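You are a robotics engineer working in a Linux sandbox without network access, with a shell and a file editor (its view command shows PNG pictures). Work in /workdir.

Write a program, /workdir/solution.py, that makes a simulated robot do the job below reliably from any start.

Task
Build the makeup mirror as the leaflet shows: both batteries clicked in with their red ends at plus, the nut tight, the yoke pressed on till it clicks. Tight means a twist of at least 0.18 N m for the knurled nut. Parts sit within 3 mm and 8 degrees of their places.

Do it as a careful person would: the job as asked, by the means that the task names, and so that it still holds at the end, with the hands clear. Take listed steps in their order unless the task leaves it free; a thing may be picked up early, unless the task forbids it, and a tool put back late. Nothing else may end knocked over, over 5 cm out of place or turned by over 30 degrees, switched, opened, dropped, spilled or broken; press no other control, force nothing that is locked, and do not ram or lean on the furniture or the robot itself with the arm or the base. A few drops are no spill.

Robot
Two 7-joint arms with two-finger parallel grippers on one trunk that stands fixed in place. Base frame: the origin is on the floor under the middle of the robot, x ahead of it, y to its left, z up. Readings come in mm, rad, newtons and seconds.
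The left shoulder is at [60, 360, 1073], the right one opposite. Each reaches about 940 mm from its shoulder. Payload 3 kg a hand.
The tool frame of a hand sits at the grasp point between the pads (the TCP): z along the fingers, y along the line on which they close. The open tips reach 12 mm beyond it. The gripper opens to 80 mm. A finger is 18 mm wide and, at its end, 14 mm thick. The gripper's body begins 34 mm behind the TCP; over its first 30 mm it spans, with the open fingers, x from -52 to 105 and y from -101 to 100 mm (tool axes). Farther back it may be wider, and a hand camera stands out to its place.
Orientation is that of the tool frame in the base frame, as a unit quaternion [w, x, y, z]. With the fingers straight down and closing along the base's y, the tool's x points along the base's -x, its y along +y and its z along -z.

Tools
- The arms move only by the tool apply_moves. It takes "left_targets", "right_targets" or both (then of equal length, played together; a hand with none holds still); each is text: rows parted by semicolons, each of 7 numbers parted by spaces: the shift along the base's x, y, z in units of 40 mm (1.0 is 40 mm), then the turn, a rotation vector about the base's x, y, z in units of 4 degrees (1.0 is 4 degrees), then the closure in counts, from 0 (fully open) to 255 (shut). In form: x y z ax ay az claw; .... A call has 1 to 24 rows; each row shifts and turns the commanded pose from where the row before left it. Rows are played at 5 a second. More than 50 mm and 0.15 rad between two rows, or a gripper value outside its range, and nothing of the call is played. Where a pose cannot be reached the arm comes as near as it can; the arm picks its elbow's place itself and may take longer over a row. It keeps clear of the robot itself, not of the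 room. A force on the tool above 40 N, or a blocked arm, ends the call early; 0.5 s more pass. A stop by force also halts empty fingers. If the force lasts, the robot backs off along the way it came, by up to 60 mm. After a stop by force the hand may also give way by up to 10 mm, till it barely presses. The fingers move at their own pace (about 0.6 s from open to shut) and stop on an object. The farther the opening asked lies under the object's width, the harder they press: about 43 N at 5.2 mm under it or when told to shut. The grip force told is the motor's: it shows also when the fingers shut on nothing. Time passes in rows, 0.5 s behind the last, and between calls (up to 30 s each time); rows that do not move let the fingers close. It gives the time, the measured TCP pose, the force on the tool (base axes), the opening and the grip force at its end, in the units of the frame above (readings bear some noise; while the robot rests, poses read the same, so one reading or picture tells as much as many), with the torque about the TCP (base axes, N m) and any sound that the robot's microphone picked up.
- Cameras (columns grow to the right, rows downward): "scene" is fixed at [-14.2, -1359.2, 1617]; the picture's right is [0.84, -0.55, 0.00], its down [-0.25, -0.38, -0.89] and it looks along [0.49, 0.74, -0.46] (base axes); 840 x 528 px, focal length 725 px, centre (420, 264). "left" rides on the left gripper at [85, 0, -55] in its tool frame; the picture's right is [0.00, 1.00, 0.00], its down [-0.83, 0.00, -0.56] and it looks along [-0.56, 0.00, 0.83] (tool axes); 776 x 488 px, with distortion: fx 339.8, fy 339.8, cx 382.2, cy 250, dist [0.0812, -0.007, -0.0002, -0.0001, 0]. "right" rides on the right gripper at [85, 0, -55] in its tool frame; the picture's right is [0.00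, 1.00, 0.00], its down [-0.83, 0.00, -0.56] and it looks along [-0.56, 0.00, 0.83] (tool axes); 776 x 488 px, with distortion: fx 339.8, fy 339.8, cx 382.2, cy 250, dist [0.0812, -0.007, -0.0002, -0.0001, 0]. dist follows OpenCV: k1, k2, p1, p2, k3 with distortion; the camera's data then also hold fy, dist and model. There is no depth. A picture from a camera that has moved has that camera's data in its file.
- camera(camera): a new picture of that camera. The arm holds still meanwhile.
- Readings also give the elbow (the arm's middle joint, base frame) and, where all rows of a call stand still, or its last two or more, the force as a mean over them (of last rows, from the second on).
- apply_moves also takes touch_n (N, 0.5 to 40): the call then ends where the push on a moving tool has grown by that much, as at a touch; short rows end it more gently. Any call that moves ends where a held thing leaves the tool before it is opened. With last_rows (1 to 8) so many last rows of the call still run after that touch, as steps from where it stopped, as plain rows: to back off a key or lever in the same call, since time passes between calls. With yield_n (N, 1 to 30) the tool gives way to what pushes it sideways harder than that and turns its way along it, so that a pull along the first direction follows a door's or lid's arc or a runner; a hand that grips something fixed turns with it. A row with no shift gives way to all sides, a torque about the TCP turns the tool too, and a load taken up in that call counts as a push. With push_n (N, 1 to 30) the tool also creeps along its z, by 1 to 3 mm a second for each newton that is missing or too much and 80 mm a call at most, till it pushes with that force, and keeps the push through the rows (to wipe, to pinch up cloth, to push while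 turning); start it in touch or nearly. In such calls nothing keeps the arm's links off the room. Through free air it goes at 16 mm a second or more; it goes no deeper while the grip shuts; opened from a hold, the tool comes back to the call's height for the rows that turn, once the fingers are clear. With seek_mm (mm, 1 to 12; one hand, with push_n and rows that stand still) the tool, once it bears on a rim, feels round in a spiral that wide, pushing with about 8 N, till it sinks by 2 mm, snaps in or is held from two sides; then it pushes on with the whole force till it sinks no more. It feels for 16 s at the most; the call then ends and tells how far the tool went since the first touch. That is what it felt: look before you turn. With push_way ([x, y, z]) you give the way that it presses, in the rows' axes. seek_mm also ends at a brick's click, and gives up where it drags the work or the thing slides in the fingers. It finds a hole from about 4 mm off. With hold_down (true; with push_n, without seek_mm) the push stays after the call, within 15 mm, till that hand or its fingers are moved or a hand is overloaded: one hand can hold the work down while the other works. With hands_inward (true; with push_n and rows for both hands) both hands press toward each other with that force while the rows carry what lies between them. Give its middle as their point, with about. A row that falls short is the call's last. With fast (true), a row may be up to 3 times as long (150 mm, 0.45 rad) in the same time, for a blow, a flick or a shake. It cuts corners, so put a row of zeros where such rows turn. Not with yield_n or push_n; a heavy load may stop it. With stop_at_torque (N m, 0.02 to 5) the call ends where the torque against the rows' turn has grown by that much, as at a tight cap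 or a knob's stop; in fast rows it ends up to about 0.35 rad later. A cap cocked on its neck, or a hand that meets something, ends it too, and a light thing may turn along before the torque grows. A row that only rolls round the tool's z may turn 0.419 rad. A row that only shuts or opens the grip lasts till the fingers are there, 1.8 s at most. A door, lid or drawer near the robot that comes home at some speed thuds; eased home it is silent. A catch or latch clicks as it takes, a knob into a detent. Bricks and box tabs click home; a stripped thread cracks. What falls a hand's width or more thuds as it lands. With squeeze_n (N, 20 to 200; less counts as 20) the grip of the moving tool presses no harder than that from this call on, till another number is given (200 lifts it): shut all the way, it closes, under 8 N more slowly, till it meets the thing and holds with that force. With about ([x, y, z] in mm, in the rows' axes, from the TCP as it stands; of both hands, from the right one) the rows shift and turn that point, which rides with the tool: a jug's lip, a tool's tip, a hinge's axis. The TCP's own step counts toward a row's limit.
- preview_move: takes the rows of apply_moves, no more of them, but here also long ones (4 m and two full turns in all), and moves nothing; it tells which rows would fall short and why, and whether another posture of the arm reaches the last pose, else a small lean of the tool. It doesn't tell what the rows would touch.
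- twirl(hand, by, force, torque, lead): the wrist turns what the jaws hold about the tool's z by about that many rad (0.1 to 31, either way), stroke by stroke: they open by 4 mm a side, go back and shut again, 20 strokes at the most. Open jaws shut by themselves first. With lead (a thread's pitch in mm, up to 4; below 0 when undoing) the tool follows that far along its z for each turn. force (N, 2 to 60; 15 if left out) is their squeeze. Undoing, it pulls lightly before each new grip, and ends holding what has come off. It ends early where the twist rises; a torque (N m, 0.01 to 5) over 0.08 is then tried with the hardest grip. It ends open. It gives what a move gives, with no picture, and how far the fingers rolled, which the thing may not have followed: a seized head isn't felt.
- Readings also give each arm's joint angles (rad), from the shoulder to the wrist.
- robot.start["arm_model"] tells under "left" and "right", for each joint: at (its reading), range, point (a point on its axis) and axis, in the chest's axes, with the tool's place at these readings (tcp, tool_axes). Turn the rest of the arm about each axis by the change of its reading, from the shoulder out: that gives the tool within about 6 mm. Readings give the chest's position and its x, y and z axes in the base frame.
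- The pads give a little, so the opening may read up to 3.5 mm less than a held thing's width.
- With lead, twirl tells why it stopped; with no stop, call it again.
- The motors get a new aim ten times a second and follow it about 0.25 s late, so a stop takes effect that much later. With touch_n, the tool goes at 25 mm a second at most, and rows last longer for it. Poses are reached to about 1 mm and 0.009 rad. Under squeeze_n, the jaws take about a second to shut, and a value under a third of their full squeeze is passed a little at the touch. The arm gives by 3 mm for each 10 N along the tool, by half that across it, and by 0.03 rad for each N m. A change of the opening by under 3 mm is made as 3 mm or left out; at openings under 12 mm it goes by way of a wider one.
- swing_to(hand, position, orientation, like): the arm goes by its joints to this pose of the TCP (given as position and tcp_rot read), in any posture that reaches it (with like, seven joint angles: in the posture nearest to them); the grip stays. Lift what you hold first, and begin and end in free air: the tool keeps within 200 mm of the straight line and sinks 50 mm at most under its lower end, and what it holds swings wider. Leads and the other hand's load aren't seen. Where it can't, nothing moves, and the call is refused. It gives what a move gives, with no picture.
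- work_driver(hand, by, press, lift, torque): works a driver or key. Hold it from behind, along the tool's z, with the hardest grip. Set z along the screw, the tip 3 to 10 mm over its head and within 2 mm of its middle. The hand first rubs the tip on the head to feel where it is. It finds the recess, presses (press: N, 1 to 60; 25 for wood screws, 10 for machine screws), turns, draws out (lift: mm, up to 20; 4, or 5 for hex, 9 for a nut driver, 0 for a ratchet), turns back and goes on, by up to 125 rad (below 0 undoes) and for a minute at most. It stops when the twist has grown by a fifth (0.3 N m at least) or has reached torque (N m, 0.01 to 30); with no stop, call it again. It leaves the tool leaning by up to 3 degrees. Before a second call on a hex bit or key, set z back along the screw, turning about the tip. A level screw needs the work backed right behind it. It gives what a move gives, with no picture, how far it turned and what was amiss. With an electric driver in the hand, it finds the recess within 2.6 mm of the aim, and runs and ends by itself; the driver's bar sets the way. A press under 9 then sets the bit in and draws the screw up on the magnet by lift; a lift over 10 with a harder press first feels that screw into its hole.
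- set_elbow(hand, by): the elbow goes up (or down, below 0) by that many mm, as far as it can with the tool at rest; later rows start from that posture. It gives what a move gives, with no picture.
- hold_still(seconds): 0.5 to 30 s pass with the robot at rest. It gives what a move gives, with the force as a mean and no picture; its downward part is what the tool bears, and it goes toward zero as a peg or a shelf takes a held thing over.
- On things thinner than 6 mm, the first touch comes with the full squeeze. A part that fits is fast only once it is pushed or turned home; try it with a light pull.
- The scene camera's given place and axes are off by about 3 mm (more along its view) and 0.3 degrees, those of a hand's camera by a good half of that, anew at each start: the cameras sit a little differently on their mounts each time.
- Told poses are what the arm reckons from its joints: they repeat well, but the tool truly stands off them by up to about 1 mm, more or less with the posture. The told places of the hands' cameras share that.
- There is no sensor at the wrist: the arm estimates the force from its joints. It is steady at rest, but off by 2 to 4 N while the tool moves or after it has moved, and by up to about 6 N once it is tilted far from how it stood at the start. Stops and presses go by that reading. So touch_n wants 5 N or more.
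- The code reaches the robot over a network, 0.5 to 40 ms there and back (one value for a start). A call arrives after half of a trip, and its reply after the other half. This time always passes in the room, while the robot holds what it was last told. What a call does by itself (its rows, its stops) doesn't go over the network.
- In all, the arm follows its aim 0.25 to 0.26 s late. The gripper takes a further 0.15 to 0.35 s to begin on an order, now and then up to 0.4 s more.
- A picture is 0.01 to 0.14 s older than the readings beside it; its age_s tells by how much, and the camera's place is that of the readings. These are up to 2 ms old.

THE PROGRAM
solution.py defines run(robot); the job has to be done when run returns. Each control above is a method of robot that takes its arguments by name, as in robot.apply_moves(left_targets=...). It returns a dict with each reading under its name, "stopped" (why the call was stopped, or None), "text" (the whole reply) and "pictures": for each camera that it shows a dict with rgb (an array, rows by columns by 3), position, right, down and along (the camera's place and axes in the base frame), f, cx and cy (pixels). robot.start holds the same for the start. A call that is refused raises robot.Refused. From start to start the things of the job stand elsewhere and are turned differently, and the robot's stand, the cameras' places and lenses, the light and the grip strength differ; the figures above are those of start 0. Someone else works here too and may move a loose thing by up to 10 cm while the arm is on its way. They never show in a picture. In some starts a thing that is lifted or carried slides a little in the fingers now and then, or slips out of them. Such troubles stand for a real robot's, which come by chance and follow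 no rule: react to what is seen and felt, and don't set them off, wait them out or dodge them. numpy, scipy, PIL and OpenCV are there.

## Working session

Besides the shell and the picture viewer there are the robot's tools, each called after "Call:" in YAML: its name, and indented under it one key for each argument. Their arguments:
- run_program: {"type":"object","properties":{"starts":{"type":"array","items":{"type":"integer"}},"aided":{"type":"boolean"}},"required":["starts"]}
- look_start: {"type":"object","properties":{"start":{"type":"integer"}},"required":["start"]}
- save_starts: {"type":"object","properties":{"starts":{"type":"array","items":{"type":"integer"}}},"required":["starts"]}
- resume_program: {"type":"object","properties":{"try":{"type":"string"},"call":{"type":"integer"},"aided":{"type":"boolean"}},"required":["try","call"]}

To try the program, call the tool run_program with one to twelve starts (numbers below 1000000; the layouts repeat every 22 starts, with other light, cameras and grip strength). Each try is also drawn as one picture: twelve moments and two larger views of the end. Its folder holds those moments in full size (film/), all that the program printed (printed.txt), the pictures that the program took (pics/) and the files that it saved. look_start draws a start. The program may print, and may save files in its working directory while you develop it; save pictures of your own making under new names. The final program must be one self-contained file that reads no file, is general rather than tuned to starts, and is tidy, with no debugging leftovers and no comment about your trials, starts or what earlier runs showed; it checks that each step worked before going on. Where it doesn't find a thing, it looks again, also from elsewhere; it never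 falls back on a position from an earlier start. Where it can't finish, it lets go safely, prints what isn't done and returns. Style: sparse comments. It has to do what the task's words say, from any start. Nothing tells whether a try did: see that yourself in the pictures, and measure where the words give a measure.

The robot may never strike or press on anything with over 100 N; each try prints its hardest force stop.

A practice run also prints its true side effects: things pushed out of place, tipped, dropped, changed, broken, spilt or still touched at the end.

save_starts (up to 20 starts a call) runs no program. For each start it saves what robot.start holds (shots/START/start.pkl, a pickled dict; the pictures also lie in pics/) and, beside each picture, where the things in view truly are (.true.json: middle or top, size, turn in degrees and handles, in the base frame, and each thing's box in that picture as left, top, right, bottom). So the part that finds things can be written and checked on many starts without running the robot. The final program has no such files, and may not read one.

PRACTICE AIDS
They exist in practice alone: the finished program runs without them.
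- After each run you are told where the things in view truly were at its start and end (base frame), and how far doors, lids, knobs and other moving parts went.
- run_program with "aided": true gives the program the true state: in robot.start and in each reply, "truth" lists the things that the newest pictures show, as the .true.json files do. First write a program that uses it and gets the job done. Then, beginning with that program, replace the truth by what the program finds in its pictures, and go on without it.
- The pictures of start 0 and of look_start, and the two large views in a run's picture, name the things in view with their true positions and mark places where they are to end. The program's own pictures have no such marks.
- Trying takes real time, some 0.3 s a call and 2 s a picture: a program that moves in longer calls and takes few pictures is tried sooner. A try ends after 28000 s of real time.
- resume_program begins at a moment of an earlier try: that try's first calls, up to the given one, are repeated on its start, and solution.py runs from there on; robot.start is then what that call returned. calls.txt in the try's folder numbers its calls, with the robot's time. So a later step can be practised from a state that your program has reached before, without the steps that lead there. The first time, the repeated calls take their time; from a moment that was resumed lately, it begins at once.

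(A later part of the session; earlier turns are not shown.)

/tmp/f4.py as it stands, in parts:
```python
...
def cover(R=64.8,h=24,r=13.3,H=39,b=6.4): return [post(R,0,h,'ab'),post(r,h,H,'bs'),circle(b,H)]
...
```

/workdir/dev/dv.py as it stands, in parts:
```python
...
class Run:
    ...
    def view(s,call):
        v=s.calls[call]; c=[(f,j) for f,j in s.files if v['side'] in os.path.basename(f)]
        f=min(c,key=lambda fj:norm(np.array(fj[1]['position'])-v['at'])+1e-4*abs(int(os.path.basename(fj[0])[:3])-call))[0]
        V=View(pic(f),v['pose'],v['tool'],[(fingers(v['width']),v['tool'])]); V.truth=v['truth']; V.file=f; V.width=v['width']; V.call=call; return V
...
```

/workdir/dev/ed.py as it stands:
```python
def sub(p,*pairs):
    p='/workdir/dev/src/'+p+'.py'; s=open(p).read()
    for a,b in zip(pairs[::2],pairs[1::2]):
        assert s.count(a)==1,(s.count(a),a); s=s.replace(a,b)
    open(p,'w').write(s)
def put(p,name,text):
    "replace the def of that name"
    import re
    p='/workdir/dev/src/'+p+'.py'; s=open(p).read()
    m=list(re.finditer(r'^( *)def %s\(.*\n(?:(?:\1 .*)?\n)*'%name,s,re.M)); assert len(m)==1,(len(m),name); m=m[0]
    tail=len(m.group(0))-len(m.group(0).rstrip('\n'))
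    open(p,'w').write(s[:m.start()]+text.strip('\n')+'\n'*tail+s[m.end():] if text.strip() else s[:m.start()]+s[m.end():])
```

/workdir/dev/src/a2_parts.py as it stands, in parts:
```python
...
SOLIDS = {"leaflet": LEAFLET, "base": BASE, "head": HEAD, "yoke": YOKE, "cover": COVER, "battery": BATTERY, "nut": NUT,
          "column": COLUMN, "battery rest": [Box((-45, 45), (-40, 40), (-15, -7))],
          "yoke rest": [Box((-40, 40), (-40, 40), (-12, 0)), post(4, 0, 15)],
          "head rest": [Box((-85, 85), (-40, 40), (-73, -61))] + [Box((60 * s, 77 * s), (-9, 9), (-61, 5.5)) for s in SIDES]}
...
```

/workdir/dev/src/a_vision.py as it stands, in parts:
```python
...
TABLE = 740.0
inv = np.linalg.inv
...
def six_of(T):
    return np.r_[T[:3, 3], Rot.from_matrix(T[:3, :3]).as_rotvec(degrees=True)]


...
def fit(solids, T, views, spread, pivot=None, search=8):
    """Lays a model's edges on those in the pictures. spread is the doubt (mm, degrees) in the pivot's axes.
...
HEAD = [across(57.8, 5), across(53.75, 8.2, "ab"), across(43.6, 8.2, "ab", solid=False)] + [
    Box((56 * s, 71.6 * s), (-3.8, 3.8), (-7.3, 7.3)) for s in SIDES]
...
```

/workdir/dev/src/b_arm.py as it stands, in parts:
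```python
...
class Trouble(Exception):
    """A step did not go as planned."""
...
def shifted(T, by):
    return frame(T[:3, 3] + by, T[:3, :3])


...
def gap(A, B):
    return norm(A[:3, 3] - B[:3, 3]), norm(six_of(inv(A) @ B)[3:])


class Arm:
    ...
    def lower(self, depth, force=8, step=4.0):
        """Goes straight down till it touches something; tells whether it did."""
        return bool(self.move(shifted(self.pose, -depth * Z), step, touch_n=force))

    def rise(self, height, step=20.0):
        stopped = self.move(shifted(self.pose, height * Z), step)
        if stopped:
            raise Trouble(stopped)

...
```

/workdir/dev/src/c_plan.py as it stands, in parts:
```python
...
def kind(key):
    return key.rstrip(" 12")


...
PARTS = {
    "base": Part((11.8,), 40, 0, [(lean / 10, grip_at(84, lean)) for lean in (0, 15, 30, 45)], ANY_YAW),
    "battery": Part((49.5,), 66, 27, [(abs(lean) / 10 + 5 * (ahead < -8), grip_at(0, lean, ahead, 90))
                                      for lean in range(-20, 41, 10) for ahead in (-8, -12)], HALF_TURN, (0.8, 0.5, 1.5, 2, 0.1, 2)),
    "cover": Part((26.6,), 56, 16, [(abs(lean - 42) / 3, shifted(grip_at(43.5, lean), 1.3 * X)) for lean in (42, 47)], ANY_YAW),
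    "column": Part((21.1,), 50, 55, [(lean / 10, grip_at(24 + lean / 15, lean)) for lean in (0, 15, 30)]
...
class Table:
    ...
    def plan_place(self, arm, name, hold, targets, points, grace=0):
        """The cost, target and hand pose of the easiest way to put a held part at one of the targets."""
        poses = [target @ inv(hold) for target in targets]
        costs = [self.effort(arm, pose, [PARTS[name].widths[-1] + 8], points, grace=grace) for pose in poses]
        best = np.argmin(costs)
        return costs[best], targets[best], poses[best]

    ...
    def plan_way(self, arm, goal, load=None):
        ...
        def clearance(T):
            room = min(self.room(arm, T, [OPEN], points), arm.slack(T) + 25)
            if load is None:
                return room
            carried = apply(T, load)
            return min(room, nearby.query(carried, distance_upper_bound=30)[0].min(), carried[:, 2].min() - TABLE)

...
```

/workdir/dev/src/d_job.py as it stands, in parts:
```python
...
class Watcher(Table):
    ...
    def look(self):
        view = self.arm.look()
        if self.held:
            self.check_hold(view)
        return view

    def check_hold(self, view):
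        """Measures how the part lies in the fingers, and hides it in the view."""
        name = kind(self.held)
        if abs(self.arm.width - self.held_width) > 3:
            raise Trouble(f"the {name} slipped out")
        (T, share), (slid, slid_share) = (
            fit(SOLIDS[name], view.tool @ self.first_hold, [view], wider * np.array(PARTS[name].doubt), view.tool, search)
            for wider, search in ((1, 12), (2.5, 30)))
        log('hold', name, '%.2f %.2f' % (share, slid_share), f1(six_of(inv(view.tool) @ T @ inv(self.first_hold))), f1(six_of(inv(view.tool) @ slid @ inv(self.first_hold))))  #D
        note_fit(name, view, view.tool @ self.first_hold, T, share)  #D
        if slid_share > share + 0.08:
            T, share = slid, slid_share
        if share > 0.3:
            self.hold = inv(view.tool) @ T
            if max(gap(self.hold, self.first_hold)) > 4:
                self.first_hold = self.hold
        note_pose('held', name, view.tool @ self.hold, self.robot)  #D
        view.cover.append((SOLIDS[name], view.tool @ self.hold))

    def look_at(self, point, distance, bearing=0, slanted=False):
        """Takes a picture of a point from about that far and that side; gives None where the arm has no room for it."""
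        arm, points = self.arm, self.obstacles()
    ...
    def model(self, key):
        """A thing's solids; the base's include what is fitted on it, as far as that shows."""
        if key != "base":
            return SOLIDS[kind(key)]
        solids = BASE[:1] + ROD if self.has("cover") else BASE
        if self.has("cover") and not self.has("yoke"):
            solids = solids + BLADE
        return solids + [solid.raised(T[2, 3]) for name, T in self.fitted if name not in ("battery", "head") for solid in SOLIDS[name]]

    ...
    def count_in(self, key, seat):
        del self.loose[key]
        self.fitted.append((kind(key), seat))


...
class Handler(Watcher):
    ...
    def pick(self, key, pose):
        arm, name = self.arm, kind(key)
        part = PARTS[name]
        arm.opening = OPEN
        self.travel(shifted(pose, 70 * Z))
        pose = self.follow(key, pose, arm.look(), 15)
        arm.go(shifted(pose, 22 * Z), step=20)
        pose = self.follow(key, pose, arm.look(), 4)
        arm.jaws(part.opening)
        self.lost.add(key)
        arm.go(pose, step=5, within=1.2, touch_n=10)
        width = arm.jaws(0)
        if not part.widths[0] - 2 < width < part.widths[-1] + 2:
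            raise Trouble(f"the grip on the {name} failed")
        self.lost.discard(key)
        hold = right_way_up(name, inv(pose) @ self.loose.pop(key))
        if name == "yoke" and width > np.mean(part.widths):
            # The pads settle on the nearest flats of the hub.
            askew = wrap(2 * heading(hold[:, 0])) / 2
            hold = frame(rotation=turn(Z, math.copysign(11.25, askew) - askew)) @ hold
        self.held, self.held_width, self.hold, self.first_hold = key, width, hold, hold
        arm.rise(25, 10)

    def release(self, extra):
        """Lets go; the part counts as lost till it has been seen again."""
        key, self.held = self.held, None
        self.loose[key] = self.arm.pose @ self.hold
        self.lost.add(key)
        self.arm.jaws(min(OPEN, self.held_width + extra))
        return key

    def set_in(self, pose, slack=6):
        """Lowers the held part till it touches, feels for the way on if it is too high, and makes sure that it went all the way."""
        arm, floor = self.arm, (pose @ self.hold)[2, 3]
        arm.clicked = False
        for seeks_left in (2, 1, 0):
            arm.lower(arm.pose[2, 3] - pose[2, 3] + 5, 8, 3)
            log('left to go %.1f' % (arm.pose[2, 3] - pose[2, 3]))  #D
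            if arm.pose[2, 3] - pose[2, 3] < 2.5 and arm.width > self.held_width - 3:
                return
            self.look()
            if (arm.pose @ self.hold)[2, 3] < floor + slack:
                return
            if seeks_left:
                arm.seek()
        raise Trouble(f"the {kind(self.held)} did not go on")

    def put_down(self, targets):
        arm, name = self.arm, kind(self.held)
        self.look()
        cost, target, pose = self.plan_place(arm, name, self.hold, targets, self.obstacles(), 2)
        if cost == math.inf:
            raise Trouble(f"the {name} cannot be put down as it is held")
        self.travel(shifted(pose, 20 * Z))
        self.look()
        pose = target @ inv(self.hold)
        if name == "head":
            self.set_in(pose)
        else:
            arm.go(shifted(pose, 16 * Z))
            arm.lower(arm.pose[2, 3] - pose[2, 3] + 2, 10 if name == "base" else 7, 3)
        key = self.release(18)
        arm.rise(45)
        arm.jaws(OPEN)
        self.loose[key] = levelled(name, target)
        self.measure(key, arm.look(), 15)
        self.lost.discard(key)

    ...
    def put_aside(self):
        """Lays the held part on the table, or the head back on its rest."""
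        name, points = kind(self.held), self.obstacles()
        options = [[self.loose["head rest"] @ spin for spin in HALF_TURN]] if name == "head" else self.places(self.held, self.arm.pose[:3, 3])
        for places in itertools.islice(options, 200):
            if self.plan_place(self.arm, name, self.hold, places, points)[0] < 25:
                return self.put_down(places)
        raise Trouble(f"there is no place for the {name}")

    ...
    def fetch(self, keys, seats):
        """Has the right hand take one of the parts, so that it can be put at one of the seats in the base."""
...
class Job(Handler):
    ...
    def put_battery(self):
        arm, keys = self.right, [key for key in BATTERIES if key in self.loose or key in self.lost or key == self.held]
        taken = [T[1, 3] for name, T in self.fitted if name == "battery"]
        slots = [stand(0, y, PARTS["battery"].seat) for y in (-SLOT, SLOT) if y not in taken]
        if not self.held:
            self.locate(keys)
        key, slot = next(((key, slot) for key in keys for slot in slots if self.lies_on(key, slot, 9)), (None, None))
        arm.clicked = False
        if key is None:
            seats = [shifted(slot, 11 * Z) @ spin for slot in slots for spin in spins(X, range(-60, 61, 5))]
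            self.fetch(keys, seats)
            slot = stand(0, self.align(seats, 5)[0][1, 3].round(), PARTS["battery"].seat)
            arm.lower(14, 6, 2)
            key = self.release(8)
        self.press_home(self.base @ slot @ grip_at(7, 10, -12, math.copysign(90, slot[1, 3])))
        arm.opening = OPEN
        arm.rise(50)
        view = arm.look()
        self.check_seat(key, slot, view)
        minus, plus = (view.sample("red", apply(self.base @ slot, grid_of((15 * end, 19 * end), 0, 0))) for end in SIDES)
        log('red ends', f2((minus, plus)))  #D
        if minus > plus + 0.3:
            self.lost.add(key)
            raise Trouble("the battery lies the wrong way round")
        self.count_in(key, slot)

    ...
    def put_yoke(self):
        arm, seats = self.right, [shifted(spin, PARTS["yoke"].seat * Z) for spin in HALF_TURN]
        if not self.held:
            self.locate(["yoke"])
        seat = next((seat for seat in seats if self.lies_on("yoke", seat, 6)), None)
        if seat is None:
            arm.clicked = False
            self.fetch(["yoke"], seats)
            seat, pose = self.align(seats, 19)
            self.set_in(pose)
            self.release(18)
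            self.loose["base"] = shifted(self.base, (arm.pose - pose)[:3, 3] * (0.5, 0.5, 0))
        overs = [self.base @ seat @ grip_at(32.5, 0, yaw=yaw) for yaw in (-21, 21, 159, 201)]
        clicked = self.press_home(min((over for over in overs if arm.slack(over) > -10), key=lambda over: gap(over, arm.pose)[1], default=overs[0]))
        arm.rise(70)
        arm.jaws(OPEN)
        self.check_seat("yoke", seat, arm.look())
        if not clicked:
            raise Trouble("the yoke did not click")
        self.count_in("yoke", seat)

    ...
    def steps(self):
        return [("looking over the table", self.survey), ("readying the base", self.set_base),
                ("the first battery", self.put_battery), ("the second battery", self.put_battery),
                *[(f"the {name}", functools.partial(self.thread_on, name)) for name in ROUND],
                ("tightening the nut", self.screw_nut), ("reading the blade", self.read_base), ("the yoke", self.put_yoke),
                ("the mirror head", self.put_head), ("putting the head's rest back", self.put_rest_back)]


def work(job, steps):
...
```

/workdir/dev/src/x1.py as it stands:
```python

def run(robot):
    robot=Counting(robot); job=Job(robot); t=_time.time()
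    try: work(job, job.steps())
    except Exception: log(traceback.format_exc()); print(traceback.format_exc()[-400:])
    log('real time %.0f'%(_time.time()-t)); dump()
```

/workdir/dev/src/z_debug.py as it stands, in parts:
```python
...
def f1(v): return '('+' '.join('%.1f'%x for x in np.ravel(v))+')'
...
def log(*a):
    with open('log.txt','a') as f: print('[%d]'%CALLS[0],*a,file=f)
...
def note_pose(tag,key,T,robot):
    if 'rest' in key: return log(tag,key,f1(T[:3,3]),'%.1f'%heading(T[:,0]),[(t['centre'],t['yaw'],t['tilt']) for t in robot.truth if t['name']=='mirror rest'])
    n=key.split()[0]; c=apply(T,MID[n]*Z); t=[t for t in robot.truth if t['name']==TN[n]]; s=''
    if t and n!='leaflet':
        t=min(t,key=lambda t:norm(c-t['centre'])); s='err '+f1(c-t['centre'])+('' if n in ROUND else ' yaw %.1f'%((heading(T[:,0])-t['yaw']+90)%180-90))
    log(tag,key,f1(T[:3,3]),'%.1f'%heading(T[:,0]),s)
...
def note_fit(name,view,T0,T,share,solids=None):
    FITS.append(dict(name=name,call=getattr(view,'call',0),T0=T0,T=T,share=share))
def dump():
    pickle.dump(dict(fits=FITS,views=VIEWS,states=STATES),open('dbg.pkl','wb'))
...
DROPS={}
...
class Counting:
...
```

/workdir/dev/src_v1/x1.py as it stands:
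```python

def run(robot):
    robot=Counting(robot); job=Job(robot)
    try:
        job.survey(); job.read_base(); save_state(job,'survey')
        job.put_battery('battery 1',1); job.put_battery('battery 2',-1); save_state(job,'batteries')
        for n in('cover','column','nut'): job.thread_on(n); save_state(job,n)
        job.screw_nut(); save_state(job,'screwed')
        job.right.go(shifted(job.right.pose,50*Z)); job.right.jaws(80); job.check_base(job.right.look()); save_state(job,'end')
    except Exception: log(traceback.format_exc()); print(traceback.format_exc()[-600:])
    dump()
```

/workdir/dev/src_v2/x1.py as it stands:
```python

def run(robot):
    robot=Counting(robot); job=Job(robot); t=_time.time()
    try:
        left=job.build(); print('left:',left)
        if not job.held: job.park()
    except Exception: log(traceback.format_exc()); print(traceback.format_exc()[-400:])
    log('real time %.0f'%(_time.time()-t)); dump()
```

```bash
cd /workdir; cat > /tmp/e.py <<'E'
import sys; sys.path.insert(0,'/workdir/dev')
from ed import *
put('d_job','check_hold','''
    def check_hold(self, view):
        """Measures how the part lies in the fingers, also if it has slid down in them, and hides it in the view."""
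        name = kind(self.held)
        if abs(self.arm.width - self.held_width) > 3:
            raise Trouble(f"the {name} slipped out")
        solids, doubt, expected = SOLIDS[name], np.array(PARTS[name].doubt), view.tool @ self.first_hold
        T, share = fit(solids, expected, [view], doubt, view.tool, 12)
        slides = [fit(solids, shifted(expected, -drop * Z), [view], doubt * (1.5, 1, 1.5, 1, 2, 1), view.tool, 30)[0] for drop in (4, 11, 18, 25)]
        slid, slid_share = max((fit(solids, slid, [view], doubt, view.tool) for slid in slides), key=lambda option: option[1])
        log('hold', name, '%.2f %.2f' % (share, slid_share), f1(six_of(inv(view.tool) @ T @ inv(self.first_hold))), f1(six_of(inv(view.tool) @ slid @ inv(self.first_hold))))  #D
        note_fit(name, view, expected, T, share)  #D
        if slid_share > share + 0.1:
            T, share = slid, slid_share
        if share > 0.3:
            self.hold = inv(view.tool) @ T
            if max(gap(self.hold, self.first_hold)) > 4:
                self.first_hold = self.hold
        note_pose('held', name, view.tool @ self.hold, self.robot)  #D
        view.cover.append((solids, view.tool @ self.hold))
''')
sub('d_job','''        self.held, self.held_width, self.hold, self.first_hold = key, width, hold, hold
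        arm.rise(25, 10)
''','''        self.held, self.held_width, self.hold, self.first_hold, arm.clicked = key, width, hold, hold, False
        arm.rise(25, 10)
        self.look()
        if (arm.pose @ hold)[2, 3] - (arm.pose @ self.hold)[2, 3] > 10:
            arm.lower(25, 7)
            self.release(18)
            raise Trouble(f"the {name} slid in the fingers")
''',
'''        arm.clicked = False
        for seeks_left''','''        for seeks_left''',
'''        arm.clicked = False
        if key is None:''','''        if key is None:''',
'''            arm.clicked = False
            self.fetch(["yoke"]''','''            self.fetch(["yoke"]''',
'''        self.fitted.append((kind(key), seat))''','''        self.fitted.append((kind(key), seat))
        self.right.clicked = False''',
'''        arm, name = self.arm, kind(self.held)
        self.look()
        cost, target, pose = self.plan_place(arm, name, self.hold, targets''','''        arm, name = self.arm, kind(self.held)
        cost, target, pose = self.plan_place(arm, name, self.hold, targets''',
'''        arm, name = self.arm, kind(self.held)
        self.look()
        cost, target, pose = self.plan_place(arm, name, self.hold, [self.base''','''        arm, name = self.arm, kind(self.held)
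        cost, target, pose = self.plan_place(arm, name, self.hold, [self.base''',
'''        if self.held:
            if self.arm is self.right and''','''        if self.held:
            self.look()
            if self.arm is self.right and''',
'''        """Lays the held part on the table, or the head back on its rest."""
''','''        """Lays the held part on the table, or the head back on its rest."""
        self.look()
''',
'''        if key != "base":
            return SOLIDS[kind(key)]''','''        if key != "base":
            return SOLIDS[kind(key)] + HEAD * (key == "head rest" and "head" in self.loose)''')
sub('c_plan','''            return min(room, nearby.query(carried, distance_upper_bound=30)[0].min(), carried[:, 2].min() - TABLE)''',
'''            return min(room, nearby.query(carried, distance_upper_bound=40)[0].min() / 1.8, carried[:, 2].min() - TABLE)''')
open('/workdir/dev/src/x1.py','w').write('''
def run(robot):
    robot=Counting(robot); job=Job(robot); t=_time.time()
    rng=np.random.default_rng(int(abs(robot.start['right_position'][0])*10)+1)
    for n in STRESS: DROPS[n]=[rng.uniform(.15,.95)]
    try: work(job, job.steps())
    except Exception: log(traceback.format_exc()); print(traceback.format_exc()[-400:])
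    log('real time %.0f'%(_time.time()-t)); dump()
STRESS=('battery','cover','column','nut','yoke','head')
''')
E
python3 /tmp/e.py; dev/mk
```

```text
1674 lines
```

Call:
run_program:
  starts: [11,12,14,18,20,21]
  aided: true

```text
start 11: the program ran to its end; ended at 622 s after 381 calls; force stops 0; side effects: none; picture: runs/027_start11/film.png
truly, at the start (base frame, mm): mirror base middle [691.0, -214.0, 794.0], turned -147.0 degrees; battery cover middle [500.0, -159.0, 759.0], turned 17.0 degrees; column middle [675.0, 206.0, 752.0], turned 72.0 degrees; mirror head middle [704.0, -482.0, 813.0], turned -88.0 degrees; battery middle [586.0, 112.0, 755.0], turned -106.0 degrees; battery middle [629.0, 101.0, 755.0], turned 74.0 degrees; knurled nut middle [576.0, 224.0, 746.0], turned -29.0 degrees; yoke middle [542.0, -436.0, 797.0], turned -104.0 degrees; yoke rest middle [542.0, -436.0, 752.0], turned -104.0 degrees; battery rest middle [607.0, 106.0, 746.0], turned -106.0 degrees; mirror rest middle [704.0, -482.0, 779.0], turned -88.0 degrees; mirror leaflet middle [918.0, 128.0, 873.0], turned -95.0 degrees
truly, at the end (base frame, mm): mirror base middle [691.0, -215.0, 794.0], turned -147.0 degrees; battery cover middle [691.0, -215.0, 775.0], turned 4.0 degrees; column middle [691.0, -215.0, 807.0], turned -23.0 degrees; mirror head middle [704.0, -482.0, 813.0], turned -88.0 degrees; battery middle [706.0, -237.0, 767.0], turned -146.0 degrees; battery middle [676.0, -192.0, 767.0], turned -146.0 degrees; knurled nut middle [691.0, -215.0, 826.0], turned 59.0 degrees; yoke middle [542.0, -436.0, 797.0], turned -104.0 degrees; yoke rest middle [542.0, -436.0, 752.0], turned -104.0 degrees; mirror rest middle [704.0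, -482.0, 779.0], turned -88.0 degrees
the first battery: dropped on purpose
the cover: dropped on purpose
the column: dropped on purpose
the nut: dropped on purpose
the nut: the nut is not on the base
the nut: stopped in row 5 (right hand): the held thing left the tool; the comma
the nut: the nut is not on the base
the nut: the nut is not on the base
the nut: the nut is not on the base
the nut: the nut is not on the base
the nut: the nut is not on the base
Not done: the nut, tightening the nut, reading the blade, the yoke, the mirror head, putting the head's rest back

start 12: the program ran to its end; ended at 459 s after 123 calls; force stops 0; side effects: none; picture: runs/027_start12/film.png
truly, at the start (base frame, mm): mirror base middle [698.0, -190.0, 794.0], turned -177.0 degrees; battery cover middle [699.0, 260.0, 759.0], turned -5.0 degrees; column middle [637.0, -59.0, 752.0], turned -178.0 degrees; mirror head middle [695.0, -435.0, 813.0], turned -62.0 degrees; battery middle [629.0, 100.0, 755.0], turned -119.0 degrees; battery middle [667.0, 78.0, 755.0], turned 61.0 degrees; knurled nut middle [525.0, 222.0, 746.0], turned 68.0 degrees; yoke middle [525.0, -286.0, 797.0], turned -98.0 degrees; yoke rest middle [525.0, -286.0, 752.0], turned -98.0 degrees; mirror rest middle [695.0, -435.0, 779.0], turned -62.0 degrees; battery rest middle [648.0, 89.0, 746.0], turned -119.0 degrees
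truly, at the end (base frame, mm): mirror base middle [698.0, -190.0, 794.0], turned -177.0 degrees; battery cover middle [699.0, 260.0, 759.0], turned -5.0 degrees; column middle [637.0, -59.0, 752.0], turned -178.0 degrees; mirror head middle [695.0, -435.0, 813.0], turned -62.0 degrees; battery middle [699.0, -217.0, 767.0], turned -177.0 degrees; battery middle [677.0, -10.0, 747.0], turned 106.0 degrees; knurled nut middle [525.0, 222.0, 746.0], turned 68.0 degrees; yoke middle [525.0, -286.0, 797.0], turned -98.0 degrees; mirror rest middle [695.0, -435.0, 779.0], turned -62.0 degrees; yoke rest middle [525.0, -286.0, 752.0], turned -98.0 degrees
the first battery: dropped on purpose
the second battery: the battery cannot be gripped where it is
the second battery: the battery cannot be gripped where it is
the second battery: the battery cannot be gripped where it is
the second battery: the battery cannot be gripped where it is
the second battery: the battery cannot be gripped where it is
the second battery: the battery cannot be gripped where it is
the second battery: the battery cannot be gripped where it is
the second battery: the battery cannot be gripped where it is
Not done: the second battery, the cover, the column, the nut, tightening the nut, reading the blade, the yoke, the mirror head, putting the head's rest back

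start 14: the program ran to its end; ended at 795 s after 391 calls; force stops 0; side effects: lm cover was dropped, not set down; lm yoke was dropped, not set down; picture: runs/027_start14/film.png
truly, at the start (base frame, mm): mirror base middle [772.0, -267.0, 794.0], turned 180.0 degrees; battery cover middle [603.0, -152.0, 759.0], turned -88.0 degrees; column middle [784.0, -86.0, 752.0], turned 49.0 degrees; mirror head middle [831.0, -477.0, 813.0], turned -90.0 degrees; battery middle [693.0, 65.0, 755.0], turned -126.0 degrees; battery middle [729.0, 39.0, 755.0], turned 54.0 degrees; knurled nut middle [562.0, 210.0, 746.0], turned 111.0 degrees; yoke middle [629.0, -481.0, 797.0], turned -60.0 degrees; battery rest middle [711.0, 52.0, 746.0], turned -126.0 degrees; mirror leaflet middle [931.0, 174.0, 873.0], turned -104.0 degrees; yoke rest middle [629.0, -481.0, 752.0], turned -60.0 degrees
truly, at the end (base frame, mm): mirror base middle [770.0, -267.0, 794.0], turned 140.0 degrees; battery cover middle [769.0, -268.0, 775.0], turned 97.0 degrees; column middle [770.0, -267.0, 807.0], turned 7.0 degrees; mirror head middle [831.0, -477.0, 813.0], turned -90.0 degrees; battery middle [752.0, -288.0, 767.0], turned 140.0 degrees; battery middle [787.0, -247.0, 767.0], turned 141.0 degrees; knurled nut middle [770.0, -267.0, 826.0], turned 33.0 degrees; yoke middle [710.0, -424.0, 750.0], turned -58.0 degrees; yoke rest middle [627.0, -482.0, 752.0], turned -61.0 degrees
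the first battery: dropped on purpose
the cover: dropped on purpose
the column: stopped in row 5 (right hand): the held thing left the tool; the comma
the column: dropped on purpose
the nut: dropped on purpose
the nut: stopped in row 6 (right hand): the held thing left the tool; the comma
the yoke: dropped on purpose
the yoke: the yoke cannot be gripped where it is
the yoke: the yoke cannot be gripped where it is
the yoke: the yoke cannot be gripped where it is
the yoke: the yoke cannot be gripped where it is
the yoke: the yoke cannot be gripped where it is
the yoke: the yoke cannot be gripped where it is
the yoke: the yoke cannot be gripped where it is
Not done: the yoke, the mirror head, putting the head's rest back

start 18: the program ran to its end; ended at 299 s after 177 calls; force stops 0; side effects: none; picture: runs/027_start18/film.png
truly, at the start (base frame, mm): mirror base middle [715.0, -262.0, 794.0], turned -121.0 degrees; battery cover middle [728.0, 106.0, 759.0], turned 170.0 degrees; column middle [622.0, 82.0, 752.0], turned 12.0 degrees; mirror head middle [841.0, -520.0, 813.0], turned -79.0 degrees; battery middle [679.0, -38.0, 755.0], turned -126.0 degrees; battery middle [715.0, -64.0, 755.0], turned 54.0 degrees; knurled nut middle [621.0, 222.0, 746.0], turned 83.0 degrees; yoke middle [667.0, -481.0, 797.0], turned -88.0 degrees; battery rest middle [697.0, -51.0, 746.0], turned -126.0 degrees; yoke rest middle [667.0, -481.0, 752.0], turned -88.0 degrees
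truly, at the end (base frame, mm): mirror base middle [715.0, -262.0, 794.0], turned -121.0 degrees; battery cover middle [716.0, -262.0, 775.0], turned 14.0 degrees; column middle [612.0, 33.0, 751.0], turned -180.0 degrees; mirror head middle [841.0, -520.0, 813.0], turned -79.0 degrees; battery middle [738.0, -276.0, 769.0], turned -121.0 degrees; battery middle [692.0, -248.0, 767.0], turned -120.0 degrees; knurled nut middle [621.0, 222.0, 746.0], turned 83.0 degrees; yoke middle [667.0, -481.0, 797.0], turned -88.0 degrees; yoke rest middle [667.0, -481.0, 752.0], turned -88.0 degrees
the first battery: dropped on purpose
the cover: dropped on purpose
the column: dropped on purpose
the column: row 9 steps farther than a row can; nothing moved
the column: row 8 steps farther than a row can; nothing moved
the column: row 8 steps farther than a row can; nothing moved
the column: row 8 steps farther than a row can; nothing moved
the column: row 8 steps farther than a row can; nothing moved
the column: row 7 steps farther than a row can; nothing moved
the column: row 7 steps farther than a row can; nothing moved
Not done: the column, the nut, tightening the nut, reading the blade, the yoke, the mirror head, putting the head's rest back

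start 20: the program ran to its end; ended at 634 s after 211 calls; force stops 3, the hardest at 46 N; side effects: none; picture: runs/027_start20/film.png
truly, at the start (base frame, mm): mirror base middle [704.0, -151.0, 794.0], turned -80.0 degrees; battery cover middle [631.0, 263.0, 759.0], turned -31.0 degrees; column middle [730.0, 2.0, 752.0], turned -144.0 degrees; mirror head middle [816.0, -497.0, 813.0], turned -88.0 degrees; battery middle [608.0, 49.0, 755.0], turned -112.0 degrees; battery middle [649.0, 32.0, 755.0], turned 68.0 degrees; knurled nut middle [779.0, 102.0, 746.0], turned -126.0 degrees; yoke middle [651.0, -500.0, 797.0], turned -59.0 degrees; yoke rest middle [651.0, -500.0, 752.0], turned -59.0 degrees; battery rest middle [628.0, 41.0, 746.0], turned -112.0 degrees; mirror rest middle [816.0, -497.0, 779.0], turned -88.0 degrees
truly, at the end (base frame, mm): mirror base middle [643.0, -137.0, 794.0], turned -72.0 degrees; battery cover middle [631.0, 263.0, 759.0], turned -31.0 degrees; column middle [730.0, 2.0, 752.0], turned -144.0 degrees; mirror head middle [816.0, -497.0, 813.0], turned -88.0 degrees; battery middle [870.0, -164.0, 747.0], turned -111.0 degrees; battery middle [670.0, -129.0, 767.0], turned -72.0 degrees; knurled nut middle [779.0, 102.0, 746.0], turned -126.0 degrees; yoke middle [651.0, -500.0, 797.0], turned -59.0 degrees; yoke rest middle [651.0, -500.0, 752.0], turned -59.0 degrees
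the first battery: dropped on purpose
the first battery: the base is not where it was
the first battery: the battery is not where it was
the first battery: stopped in row 6 (right hand): the arm was blocked (forearm on somethi
the first battery: the battery cannot be gripped where it is
the second battery: the battery cannot be gripped where it is
the second battery: the battery cannot be gripped where it is
the second battery: the battery cannot be gripped where it is
the second battery: the battery cannot be gripped where it is
the second battery: the battery cannot be gripped where it is
the second battery: the battery cannot be gripped where it is
the second battery: the battery cannot be gripped where it is
the second battery: the battery cannot be gripped where it is
Not done: the second battery, the cover, the column, the nut, tightening the nut, reading the blade, the yoke, the mirror head, putting the head's rest back

start 21: the program ran to its end; ended at 630 s after 363 calls; force stops 0; side effects: lm cell on the floor; picture: runs/027_start21/film.png
truly, at the start (base frame, mm): mirror base middle [733.0, -159.0, 794.0], turned 57.0 degrees; battery cover middle [718.0, 243.0, 759.0], turned 43.0 degrees; column middle [535.0, 231.0, 752.0], turned 47.0 degrees; mirror head middle [750.0, -467.0, 813.0], turned -80.0 degrees; battery middle [671.0, 82.0, 755.0], turned -105.0 degrees; battery middle [714.0, 70.0, 755.0], turned 75.0 degrees; knurled nut middle [546.0, 159.0, 746.0], turned -25.0 degrees; yoke middle [618.0, -383.0, 797.0], turned -73.0 degrees; battery rest middle [693.0, 76.0, 746.0], turned -105.0 degrees; yoke rest middle [618.0, -383.0, 752.0], turned -73.0 degrees
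truly, at the end (base frame, mm): mirror base middle [733.0, -159.0, 794.0], turned 57.0 degrees; battery cover middle [718.0, 243.0, 759.0], turned 43.0 degrees; column middle [535.0, 231.0, 752.0], turned 47.0 degrees; mirror head middle [750.0, -467.0, 813.0], turned -80.0 degrees; battery middle [260.0, -4.0, 7.0], turned 8.0 degrees; battery middle [756.0, -174.0, 767.0], turned 57.0 degrees; knurled nut middle [546.0, 159.0, 746.0], turned -25.0 degrees; yoke middle [618.0, -383.0, 797.0], turned -73.0 degrees; yoke rest middle [618.0, -383.0, 752.0], turned -73.0 degrees; mirror rest middle [750.0, -467.0, 779.0], turned -80.0 degrees
the first battery: dropped on purpose
the second battery: the battery is not where it was
the second battery: the battery was not found
the second battery: the battery was not found
the second battery: the battery was not found
the second battery: the battery was not found
the second battery: the battery cannot be gripped where it is
the second battery: the battery was not found
the second battery: the battery was not found
Not done: the second battery, the cover, the column, the nut, tightening the nut, reading the blade, the yoke, the mirror head, putting the head's rest back
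```

```bash
cd /workdir; for f in runs/02[0-7]*/log.txt; do grep -B6 -A0 "mv .*left the tool" $f | grep -E "mv |held " | tail -3 | sed "s|^|$(basename $(dirname $f)) |" | sed -E "s/ F \(.*\) Tz [-0-9.]+//; s/\(right hand\)//; s/the held thing.*//" | cut -c1-190; done
```

```text
023_start1 [121]   mv r t208 7 (546.2 39.0 753.8) y90 e (0.4 -0.1 -0.0) 0.1 w59.8 touch_n=10 
023_start1 [122]   mv r t209 2 (546.0 39.4 753.6) y90 e (-0.2 0.4 -0.2) 0.4 w31.1  
023_start1 [123]   mv r t210 5 (545.9 39.0 779.2) y90 e (-0.1 -0.4 0.6) 0.0 w0.0  ['stopped in row 5 : 
023_start9 [167]   mv r t292 1 (733.3 13.8 911.7) y-67 e (0.6 -0.5 0.0) 0.2 w26.1 touch_n=10 
023_start9 [168]   mv r t293 1 (732.2 14.1 904.1) y-67 e (-0.5 -0.2 0.4) 0.6 w13.3 touch_n=10 
023_start9 [169]   mv r t293 37 (732.3 14.0 903.2) y-67 e (0.1 -0.1 101.5) 0.2 w0.0 touch_n=8 ['stopped in row 1 : 
025_start5 [128]   mv r t217 5 (753.9 88.5 780.2) y-150 e (0.5 0.3 -0.4) 0.1 w30.6  
025_start5 [129] held nut (751.9 89.1 764.5) 0.2 err (-1.1 -0.9 -0.5)
025_start5 [130]   mv r t220 19 (700.1 -97.8 845.2) y131 e (33.9 127.6 -45.1) 54.3 w0.0  ['stopped in row 12 : 
026_start6 [60]   mv r t105 5 (620.3 74.8 791.6) y9 e (-0.3 -0.4 0.1) 0.1 w49.3  
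026_start6 [61] held battery (620.3 75.0 779.4) -81.9 err (0.3 0.0 -0.6) yaw 0.1
026_start6 [62]   mv r t109 27 (708.3 -83.4 904.9) y-56 e (-64.5 117.7 87.7) 48.7 w39.4  ['heard: thud', 'stopped in row 15 : 
027_start11 [247]   mv r t430 7 (690.8 -215.0 833.5) y-75 e (-0.1 0.2 -0.2) 0.2 w60.1 touch_n=10 
027_start11 [248]   mv r t432 2 (691.4 -215.6 834.4) y-75 e (0.6 -0.6 0.9) 0.4 w31.1  
027_start11 [249]   mv r t434 5 (691.1 -215.8 859.0) y-75 e (-0.3 -0.2 -0.4) 0.0 w21.1  ['stopped in row 5 : 
027_start14 [217]   mv r t387 5 (557.9 209.1 778.8) y-15 e (-0.1 -0.3 -0.2) 0.2 w31.0  
027_start14 [218] held nut (558.3 208.9 764.4) -0.0 err (-1.6 -0.1 -0.6)
027_start14 [219]   mv r t389 23 (557.7 209.0 896.9) y-15 e (-211.5 475.9 7.3) 30.2 w0.0  ['stopped in row 6 : 
```

```bash
cd /workdir; dev/lg 027_start11 '===== the column' 210 | grep -v ' way ' | head -130
```

```text
[189] ===== the column
[189] plan right nut 3.5 yaw 105 tilt 0
[190]   mv r t350 20 (575.6 223.3 823.7) y105 e (0.0 0.2 0.0) 0.2 F (-1.3 0.1 0.8) Tz 0.23 w79.8  
[191] look r nut (576 224 746) y-29 t0
[191] measure 0.93 nut (575.2 223.9 740.0) -0.0 err (-0.8 -0.1 -0.0)
[192]   mv r t352 5 (575.4 224.1 775.5) y105 e (0.2 0.2 -0.2) 0.3 F (-1.0 -1.1 0.2) Tz 0.24 w79.8  
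[193] look r nut (576 224 746) y-29 t0
[193] measure 0.88 nut (574.7 223.9 739.4) -0.0 err (-1.3 -0.1 -0.6)
[194]   mv r t353 2 (575.1 224.2 775.3) y105 e (-0.3 0.1 -0.2) 0.2 F (-0.8 -1.2 0.0) Tz 0.24 w59.8  
[195]   mv r t355 7 (574.5 223.6 754.2) y105 e (-0.2 -0.3 0.5) 0.3 F (0.0 0.2 0.3) Tz 0.21 w59.8 touch_n=10 
[196]   mv r t356 2 (574.7 223.4 753.9) y105 e (0.2 -0.2 -0.3) 0.5 F (0.0 0.6 -0.1) Tz 0.30 w30.2  
[197]   mv r t358 5 (574.5 224.1 779.1) y105 e (-0.2 0.7 0.2) 0.0 F (0.7 -0.5 -4.2) Tz 0.14 w30.2  
[198] look r nut (574 224 771) y-30 t0
[198] hold nut 0.88 0.89 (0.2 0.1 0.3 0.4 0.3 -0.0) (0.3 0.1 0.3 0.4 0.3 -0.0)
[198] held nut (573.6 223.8 764.6) 0.1 err (-0.5 -0.3 -0.4)
[199]   mv r t363 19 (688.0 -205.0 905.0) y65 e (0.0 -1.0 0.0) 0.4 F (-1.3 1.0 -2.6) Tz 0.04 w30.2  
[200]   mv r t364 2 (688.1 -204.7 905.1) y65 e (0.1 0.3 0.1) 0.5 F (-1.4 0.8 -0.4) Tz 0.03 w42.3  
[201]   mv r t366 2 (688.1 -204.7 905.0) y65 e (0.0 0.0 -0.1) 0.0 F (-1.5 0.7 -0.5) Tz 0.03 w0.0  
[201] DROPPED nut (688.1 -204.7 905.0)
[201] TROUBLE the nut dropped on purpose
[203]   mv r t369 2 (688.1 -204.8 905.0) y65 e (0.0 0.0 0.0) 0.0 F (-1.4 0.7 -0.3) Tz 0.04 w30.0  
[204]   mv r t370 2 (688.1 -204.8 905.0) y65 e (0.0 0.0 0.0) 0.0 F (-1.4 0.8 -0.3) Tz 0.05 w44.0  
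[205]   mv r t371 5 (687.8 -204.4 935.2) y65 e (-0.3 0.4 0.2) 0.0 F (-1.4 -0.4 -1.8) Tz 0.25 w44.0  
[206]   mv r t374 9 (700.9 -201.0 990.5) y14 e (0.6 0.1 0.2) 0.3 F (0.3 0.0 -0.8) Tz 0.36 w79.9  
[207] look r 
[208]   mv r t376 11 (661.0 -295.9 972.6) y74 e (-0.1 -0.7 0.3) 0.2 F (0.1 1.8 -1.7) Tz 0.23 w79.9  
[209] look r 
[209] sightings nut 0.89 (645.7 -114.1 739.9) z1.0 0.45 (645.5 -118.4 752.2) z1.0 0.28 (647.6 -118.5 755.5) z-0.0 0.15 (647.2 -126.4 780.1) z1.0 0.15 (658.5 -112.2 755.6) z0.0
[210]   mv r t381 17 (620.5 -92.9 885.5) y-37 e (0.6 0.4 -0.4) 0.2 F (-0.1 1.2 0.9) Tz 0.22 w79.9  
[211] look r ..|nut (646 -113 746) y60 t180
[211] confirm 0.91 0.91
[211] note nut (645.7 -113.7 739.3) -0.0 err (-0.4 -0.7 -0.7)
[211] plan right nut 2.9 yaw -45 tilt 0
[212]   mv r t385 10 (645.4 -113.3 823.6) y-45 e (-0.2 0.4 0.3) 0.4 F (0.2 -1.2 0.3) Tz 0.20 w79.9  
[213] look r ..|nut (646 -113 746) y60 t180
[213] measure 0.79 nut (645.7 -113.3 739.8) -0.1 err (-0.3 -0.3 -0.2)
[214]   mv r t386 5 (645.7 -113.4 775.5) y-45 e (-0.0 -0.1 0.2) 0.1 F (-0.3 -1.4 0.5) Tz 0.25 w79.9  
[215] look r ..|nut (646 -113 746) y60 t180
[215] measure 0.71 nut (644.9 -112.9 740.2) -0.1 err (-1.1 0.1 0.2)
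[216]   mv r t388 2 (645.7 -113.4 775.6) y-45 e (0.0 0.0 0.1) 0.0 F (-0.1 -1.5 0.5) Tz 0.25 w60.1  
[217]   mv r t390 7 (644.7 -113.5 752.6) y-45 e (-0.2 -0.6 -0.7) 0.1 F (0.2 -0.5 0.8) Tz 0.27 w60.1 touch_n=10 
[218]   mv r t392 2 (644.7 -113.4 752.6) y-45 e (0.0 0.1 0.0) 0.0 F (-0.2 -0.3 0.7) Tz 0.26 w30.2  
[219]   mv r t393 5 (645.0 -113.3 777.8) y-45 e (0.3 0.1 0.2) 0.0 F (-1.3 -0.3 -3.2) Tz 0.23 w30.2  
[220] look r ..|nut (646 -114 771) y60 t179
[220] hold nut 0.62 0.62 (0.5 0.1 -0.3 0.7 -1.0 0.0) (0.4 0.0 -0.1 0.7 -1.1 -0.0)
[220] held nut (644.8 -113.8 764.8) -0.0 err (-1.2 0.3 -0.2)
[221]   mv r t397 12 (691.2 -215.9 888.9) y-56 e (0.2 -0.2 0.9) 0.3 F (-0.8 -1.0 -0.3) Tz 0.17 w30.2  
[222] look r ..|nut (692 -217 882) y48 t179
[222] hold nut 0.59 0.61 (0.4 0.0 -0.2 0.7 -1.0 0.0) (-0.2 -0.1 0.2 0.2 -1.2 0.0)
[222] held nut (690.9 -216.5 875.8) -11.3 err (-1.1 0.5 -0.2)
[222] measure 0.76 base (690.7 -215.4 739.9) -146.6 err (-0.1 -1.3 0.4) yaw 0.4
[223]   mv r t398 1 (691.2 -214.7 886.9) y-57 e (-0.1 1.0 -0.9) 0.4 F (-1.9 -0.2 -0.8) Tz 0.21 w30.2  
[224]   mv r t399 1 (691.0 -215.6 874.5) y-57 e (-0.3 0.1 0.7) 0.3 F (-0.3 1.3 1.0) Tz 0.40 w30.2 touch_n=10 
[225]   mv r t400 1 (690.8 -216.1 864.6) y-56 e (-0.5 -0.4 -1.2) 0.6 F (1.3 -0.2 0.4) Tz 0.25 w30.2 touch_n=10 
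[226]   mv r t400 1 (691.5 -215.8 866.5) y-57 e (0.2 -0.1 0.7) 0.3 F (1.3 -0.8 -1.2) Tz 0.17 w30.2 touch_n=10 
[227]   mv r t403 12 (692.0 -215.5 846.1) y-57 e (0.5 0.3 8.3) 0.0 F (0.1 -0.4 0.6) Tz 0.15 w30.2 touch_n=8 ['stopped in row 11: touch
[227] left to go 3.3
[228] look r ..|nut (692 -216 840) y48 t178
[228] hold nut 0.62 0.61 (-0.0 -0.2 0.0 0.0 -0.9 -0.0) (0.3 -0.0 -0.1 0.4 -1.2 0.0)
[228] held nut (692.0 -216.5 833.0) -11.7 err (-0.0 -0.6 -1.0)
[229]   mv r t404 2 (692.0 -215.5 846.1) y-57 e (0.0 0.0 0.0) 0.0 F (-0.1 -0.4 0.5) Tz 0.16 w48.3  
[230]   mv r t406 4 (691.9 -216.0 880.2) y-57 e (-0.1 -0.5 0.1) 0.0 F (-0.4 -1.2 -1.6) Tz -0.02 w48.3  
[231]   mv r t407 2 (692.0 -216.0 880.2) y-57 e (0.1 0.0 0.0) 0.0 F (-0.4 -1.1 -1.6) Tz -0.02 w79.9  
[232] look r ..|nut (691 -215 826) y49 t180
[232] measure 0.64 base (690.7 -215.3 740.0) -146.9 err (-0.0 -1.3 0.5) yaw 0.1
[232] seat nut 0.27 (0.0 -1.2 -5.7 1.1 0.0 -0.0)
[232] TROUBLE the nut the nut is not on the base
[234]   mv r t409 2 (692.0 -216.0 880.2) y-57 e (0.0 0.0 0.0) 0.0 F (-0.4 -1.2 -1.6) Tz -0.02 w79.9  
[235]   mv r t411 5 (691.9 -216.3 910.2) y-57 e (-0.1 -0.3 0.0) 0.0 F (-1.3 0.3 -3.0) Tz 0.11 w79.9  
[236]   mv r t414 12 (704.4 -212.2 990.1) y13 e (0.2 -0.4 -0.2) 0.5 F (-0.4 0.7 -3.0) Tz 0.24 w79.9  
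[237] look r nut (691 -215 826) y49 t180
[238]   mv r t416 10 (663.3 -304.4 972.6) y73 e (-0.1 0.8 0.3) 0.4 F (0.0 -0.4 0.2) Tz 0.04 w79.9  
[239] look r 
[239] sightings nut 0.30 (688.5 -216.2 830.0) z1.0 0.19 (697.2 -205.7 755.4) z0.0 0.18 (697.6 -209.8 780.0) z1.0 0.08 (694.9 -223.5 755.7) z-0.0 0.06 (686.8 -234.6 829.9) z1.0
[240]   mv r t421 18 (666.1 -191.0 976.2) y-47 e (-0.5 0.3 0.1) 0.4 F (1.1 -1.1 -0.6) Tz 0.10 w79.9  
[241] look r nut (691 -215 826) y49 t180
[241] confirm 0.35 0.69
[241] note nut (690.6 -215.0 819.8) -0.1 err (-0.4 -0.2 -0.2)
[241] plan right nut 2.1 yaw -75 tilt 1
[242]   mv r t425 7 (690.8 -215.5 903.2) y-75 e (0.2 -0.1 -0.5) 0.2 F (-1.7 0.0 -0.1) Tz 0.21 w79.9  
[243] look r ..|nut (691 -215 826) y49 t180
[243] measure 0.69 nut (691.0 -215.2 819.7) 0.0 err (-0.0 -0.3 -0.3)
[244]   mv r t427 5 (690.6 -215.2 856.0) y-75 e (-0.4 0.3 0.3) 0.2 F (-0.1 0.0 0.1) Tz 0.32 w79.9  
[245] look r ..|nut (691 -215 826) y49 t180
[245] measure 0.60 nut (690.9 -214.8 819.8) 0.3 err (-0.1 0.0 -0.2)
[246]   mv r t428 2 (690.6 -215.2 856.0) y-75 e (0.0 0.0 0.0) 0.0 F (-0.1 -0.1 0.2) Tz 0.32 w60.1  
[247]   mv r t430 7 (690.8 -215.0 833.5) y-75 e (-0.1 0.2 -0.2) 0.2 F (-0.3 -0.1 1.0) Tz 0.33 w60.1 touch_n=10 
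[248]   mv r t432 2 (691.4 -215.6 834.4) y-75 e (0.6 -0.6 0.9) 0.4 F (-0.6 -0.6 1.6) Tz 0.36 w31.1  
[249]   mv r t434 5 (691.1 -215.8 859.0) y-75 e (-0.3 -0.2 -0.4) 0.0 F (-0.9 -0.1 -2.8) Tz 0.10 w21.1  ['stopped in row 5: the held thing left the tool; the commanded pose is now the measured one']
[249] TROUBLE the nut stopped in row 5: the held thing left the tool; the commanded pose is now the measured one
[251]   mv r t436 2 (691.5 -215.6 859.0) y-75 e (-0.1 0.0 0.0) 0.0 F (-1.4 0.7 -2.6) Tz 0.10 w30.9  
[252]   mv r t438 2 (691.6 -215.6 859.0) y-75 e (0.1 0.0 0.0) 0.0 F (-1.4 0.6 -2.7) Tz 0.10 w44.9  
[253]   mv r t439 5 (691.1 -216.1 888.9) y-75 e (-0.5 -0.5 -0.1) 0.2 F (0.0 0.0 -2.8) Tz 0.00 w44.9  
[254]   mv r t443 15 (703.8 -211.0 990.8) y13 e (-0.1 0.6 0.5) 0.2 F (-0.8 1.7 -0.1) Tz 0.30 w79.9  
[255] look r nut (691 -214 826) y50 t180
[256]   mv r t446 11 (663.5 -304.6 971.1) y73 e (0.4 0.4 -1.2) 0.3 F (-0.5 1.6 -1.0) Tz 0.25 w79.9  
[257] look r 
[257] sightings nut 0.30 (687.9 -214.7 829.8) z1.0 0.19 (698.4 -205.0 755.4) z0.0 0.18 (697.0 -209.6 779.9) z1.0 0.10 (707.4 -142.9 755.5) z-0.0 0.06 (695.0 -223.1 755.7) z-0.0
[258]   mv r t450 18 (664.6 -189.3 976.7) y-47 e (-1.3 0.6 0.8) 0.3 F (-1.1 -2.2 -1.1) Tz 0.45 w79.9  
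[259] look r nut (691 -214 826) y50 t180
[259] confirm 0.33 0.71
[259] note nut (690.2 -214.3 820.0) -0.1 err (-1.0 -0.4 0.0)
[259] plan right nut 2.6 yaw -60 tilt 2
[260]   mv r t454 6 (690.2 -214.9 903.3) y-60 e (0.3 -0.3 -0.7) 0.2 F (0.1 -0.1 1.7) Tz 0.25 w79.9  
[261] look r ..|nut (691 -214 826) y50 t180
[261] measure 0.70 nut (690.1 -214.2 820.4) -0.3 err (-1.1 -0.3 0.4)
[262]   mv r t456 5 (689.7 -214.2 856.2) y-60 e (-0.0 0.3 0.2) 0.3 F (-0.8 0.2 -0.1) Tz 0.24 w79.9  
[263] look r ..|nut (691 -214 826) y50 t180
[263] measure 0.57 nut (689.7 -213.7 820.4) -0.7 err (-1.4 0.2 0.4)
[264]   mv r t457 2 (689.7 -214.1 856.1) y-60 e (0.0 0.1 -0.1) 0.0 F (-0.8 0.2 0.1) Tz 0.24 w60.1  
[265]   mv r t459 7 (689.2 -214.2 834.4) y-61 e (-0.2 -0.2 0.4) 0.5 F (-0.4 -0.4 0.6) Tz 0.15 w60.1 touch_n=10 
[266]   mv r t460 2 (689.9 -214.2 834.8) y-61 e (0.7 0.0 0.4) 0.0 F (2.0 1.5 -0.1) Tz 0.16 w30.8  
[267]   mv r t462 5 (689.4 -214.2 859.4) y-61 e (-0.5 0.0 -0.4) 0.0 F (-0.4 0.4 -3.9) Tz 0.18 w30.8  
[268] look r ..|nut (690 -215 851) y51 t180
[268] hold nut 0.61 0.61 (0.4 -0.3 1.2 0.3 -1.3 -0.0) (0.4 -0.3 1.3 0.2 -1.6 -0.0)
[268] held nut (689.5 -215.0 844.3) -1.1 err (-0.7 0.0 -0.7)
[269]   mv r t465 9 (689.9 -214.3 839.7) y-61 e (0.5 -0.1 -0.1) 0.0 F (-0.3 0.1 1.0) Tz 0.27 w30.7 touch_n=8 
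[269] left to go -5.1
[270]   mv r t466 2 (689.9 -214.3 839.7) y-61 e (0.0 0.0 0.0) 0.0 F (-0.7 0.2 1.5) Tz 0.27 w48.7  
[271]   mv r t467 4 (689.4 -214.4 874.2) y-61 e (-0.5 -0.1 0.5) 0.0 F (-0.9 -0.2 -1.2) Tz 0.07 w48.7  
[272]   mv r t469 2 (689.4 -214.4 874.2) y-61 e (0.0 0.0 0.0) 0.0 F (-0.9 -0.1 -1.4) Tz 0.07 w79.7  
[273] look r ..|nut (691 -214 826) y50 t180
[273] measure 0.64 base (690.4 -215.6 739.9) -146.8 err (-0.2 -0.6 0.4) yaw 0.2
[273] seat nut 0.09 (-0.1 -0.6 -4.2 0.6 -0.2 -0.0)
[273] TROUBLE the nut the nut is not on the base
[275]   mv r t471 2 (689.3 -214.4 874.1) y-61 e (-0.1 0.0 0.0) 0.0 F (-0.8 -0.1 -1.3) Tz 0.07 w79.7  
[276]   mv r t473 5 (689.7 -214.5 903.9) y-61 e (0.4 -0.1 -0.2) 0.0 F (-0.9 0.6 -2.1) Tz 0.17 w79.7  
[277]   mv r t476 13 (702.7 -210.9 990.1) y13 e (0.5 -0.5 -0.2) 0.3 F (-0.8 0.5 0.5) Tz 0.39 w79.7  
[278] look r nut (691 -214 826) y50 t180
[279]   mv r t478 10 (661.5 -302.7 972.1) y73 e (-0.2 1.2 -0.2) 0.3 F (0.0 1.2 0.2) Tz 0.20 w79.7  
```

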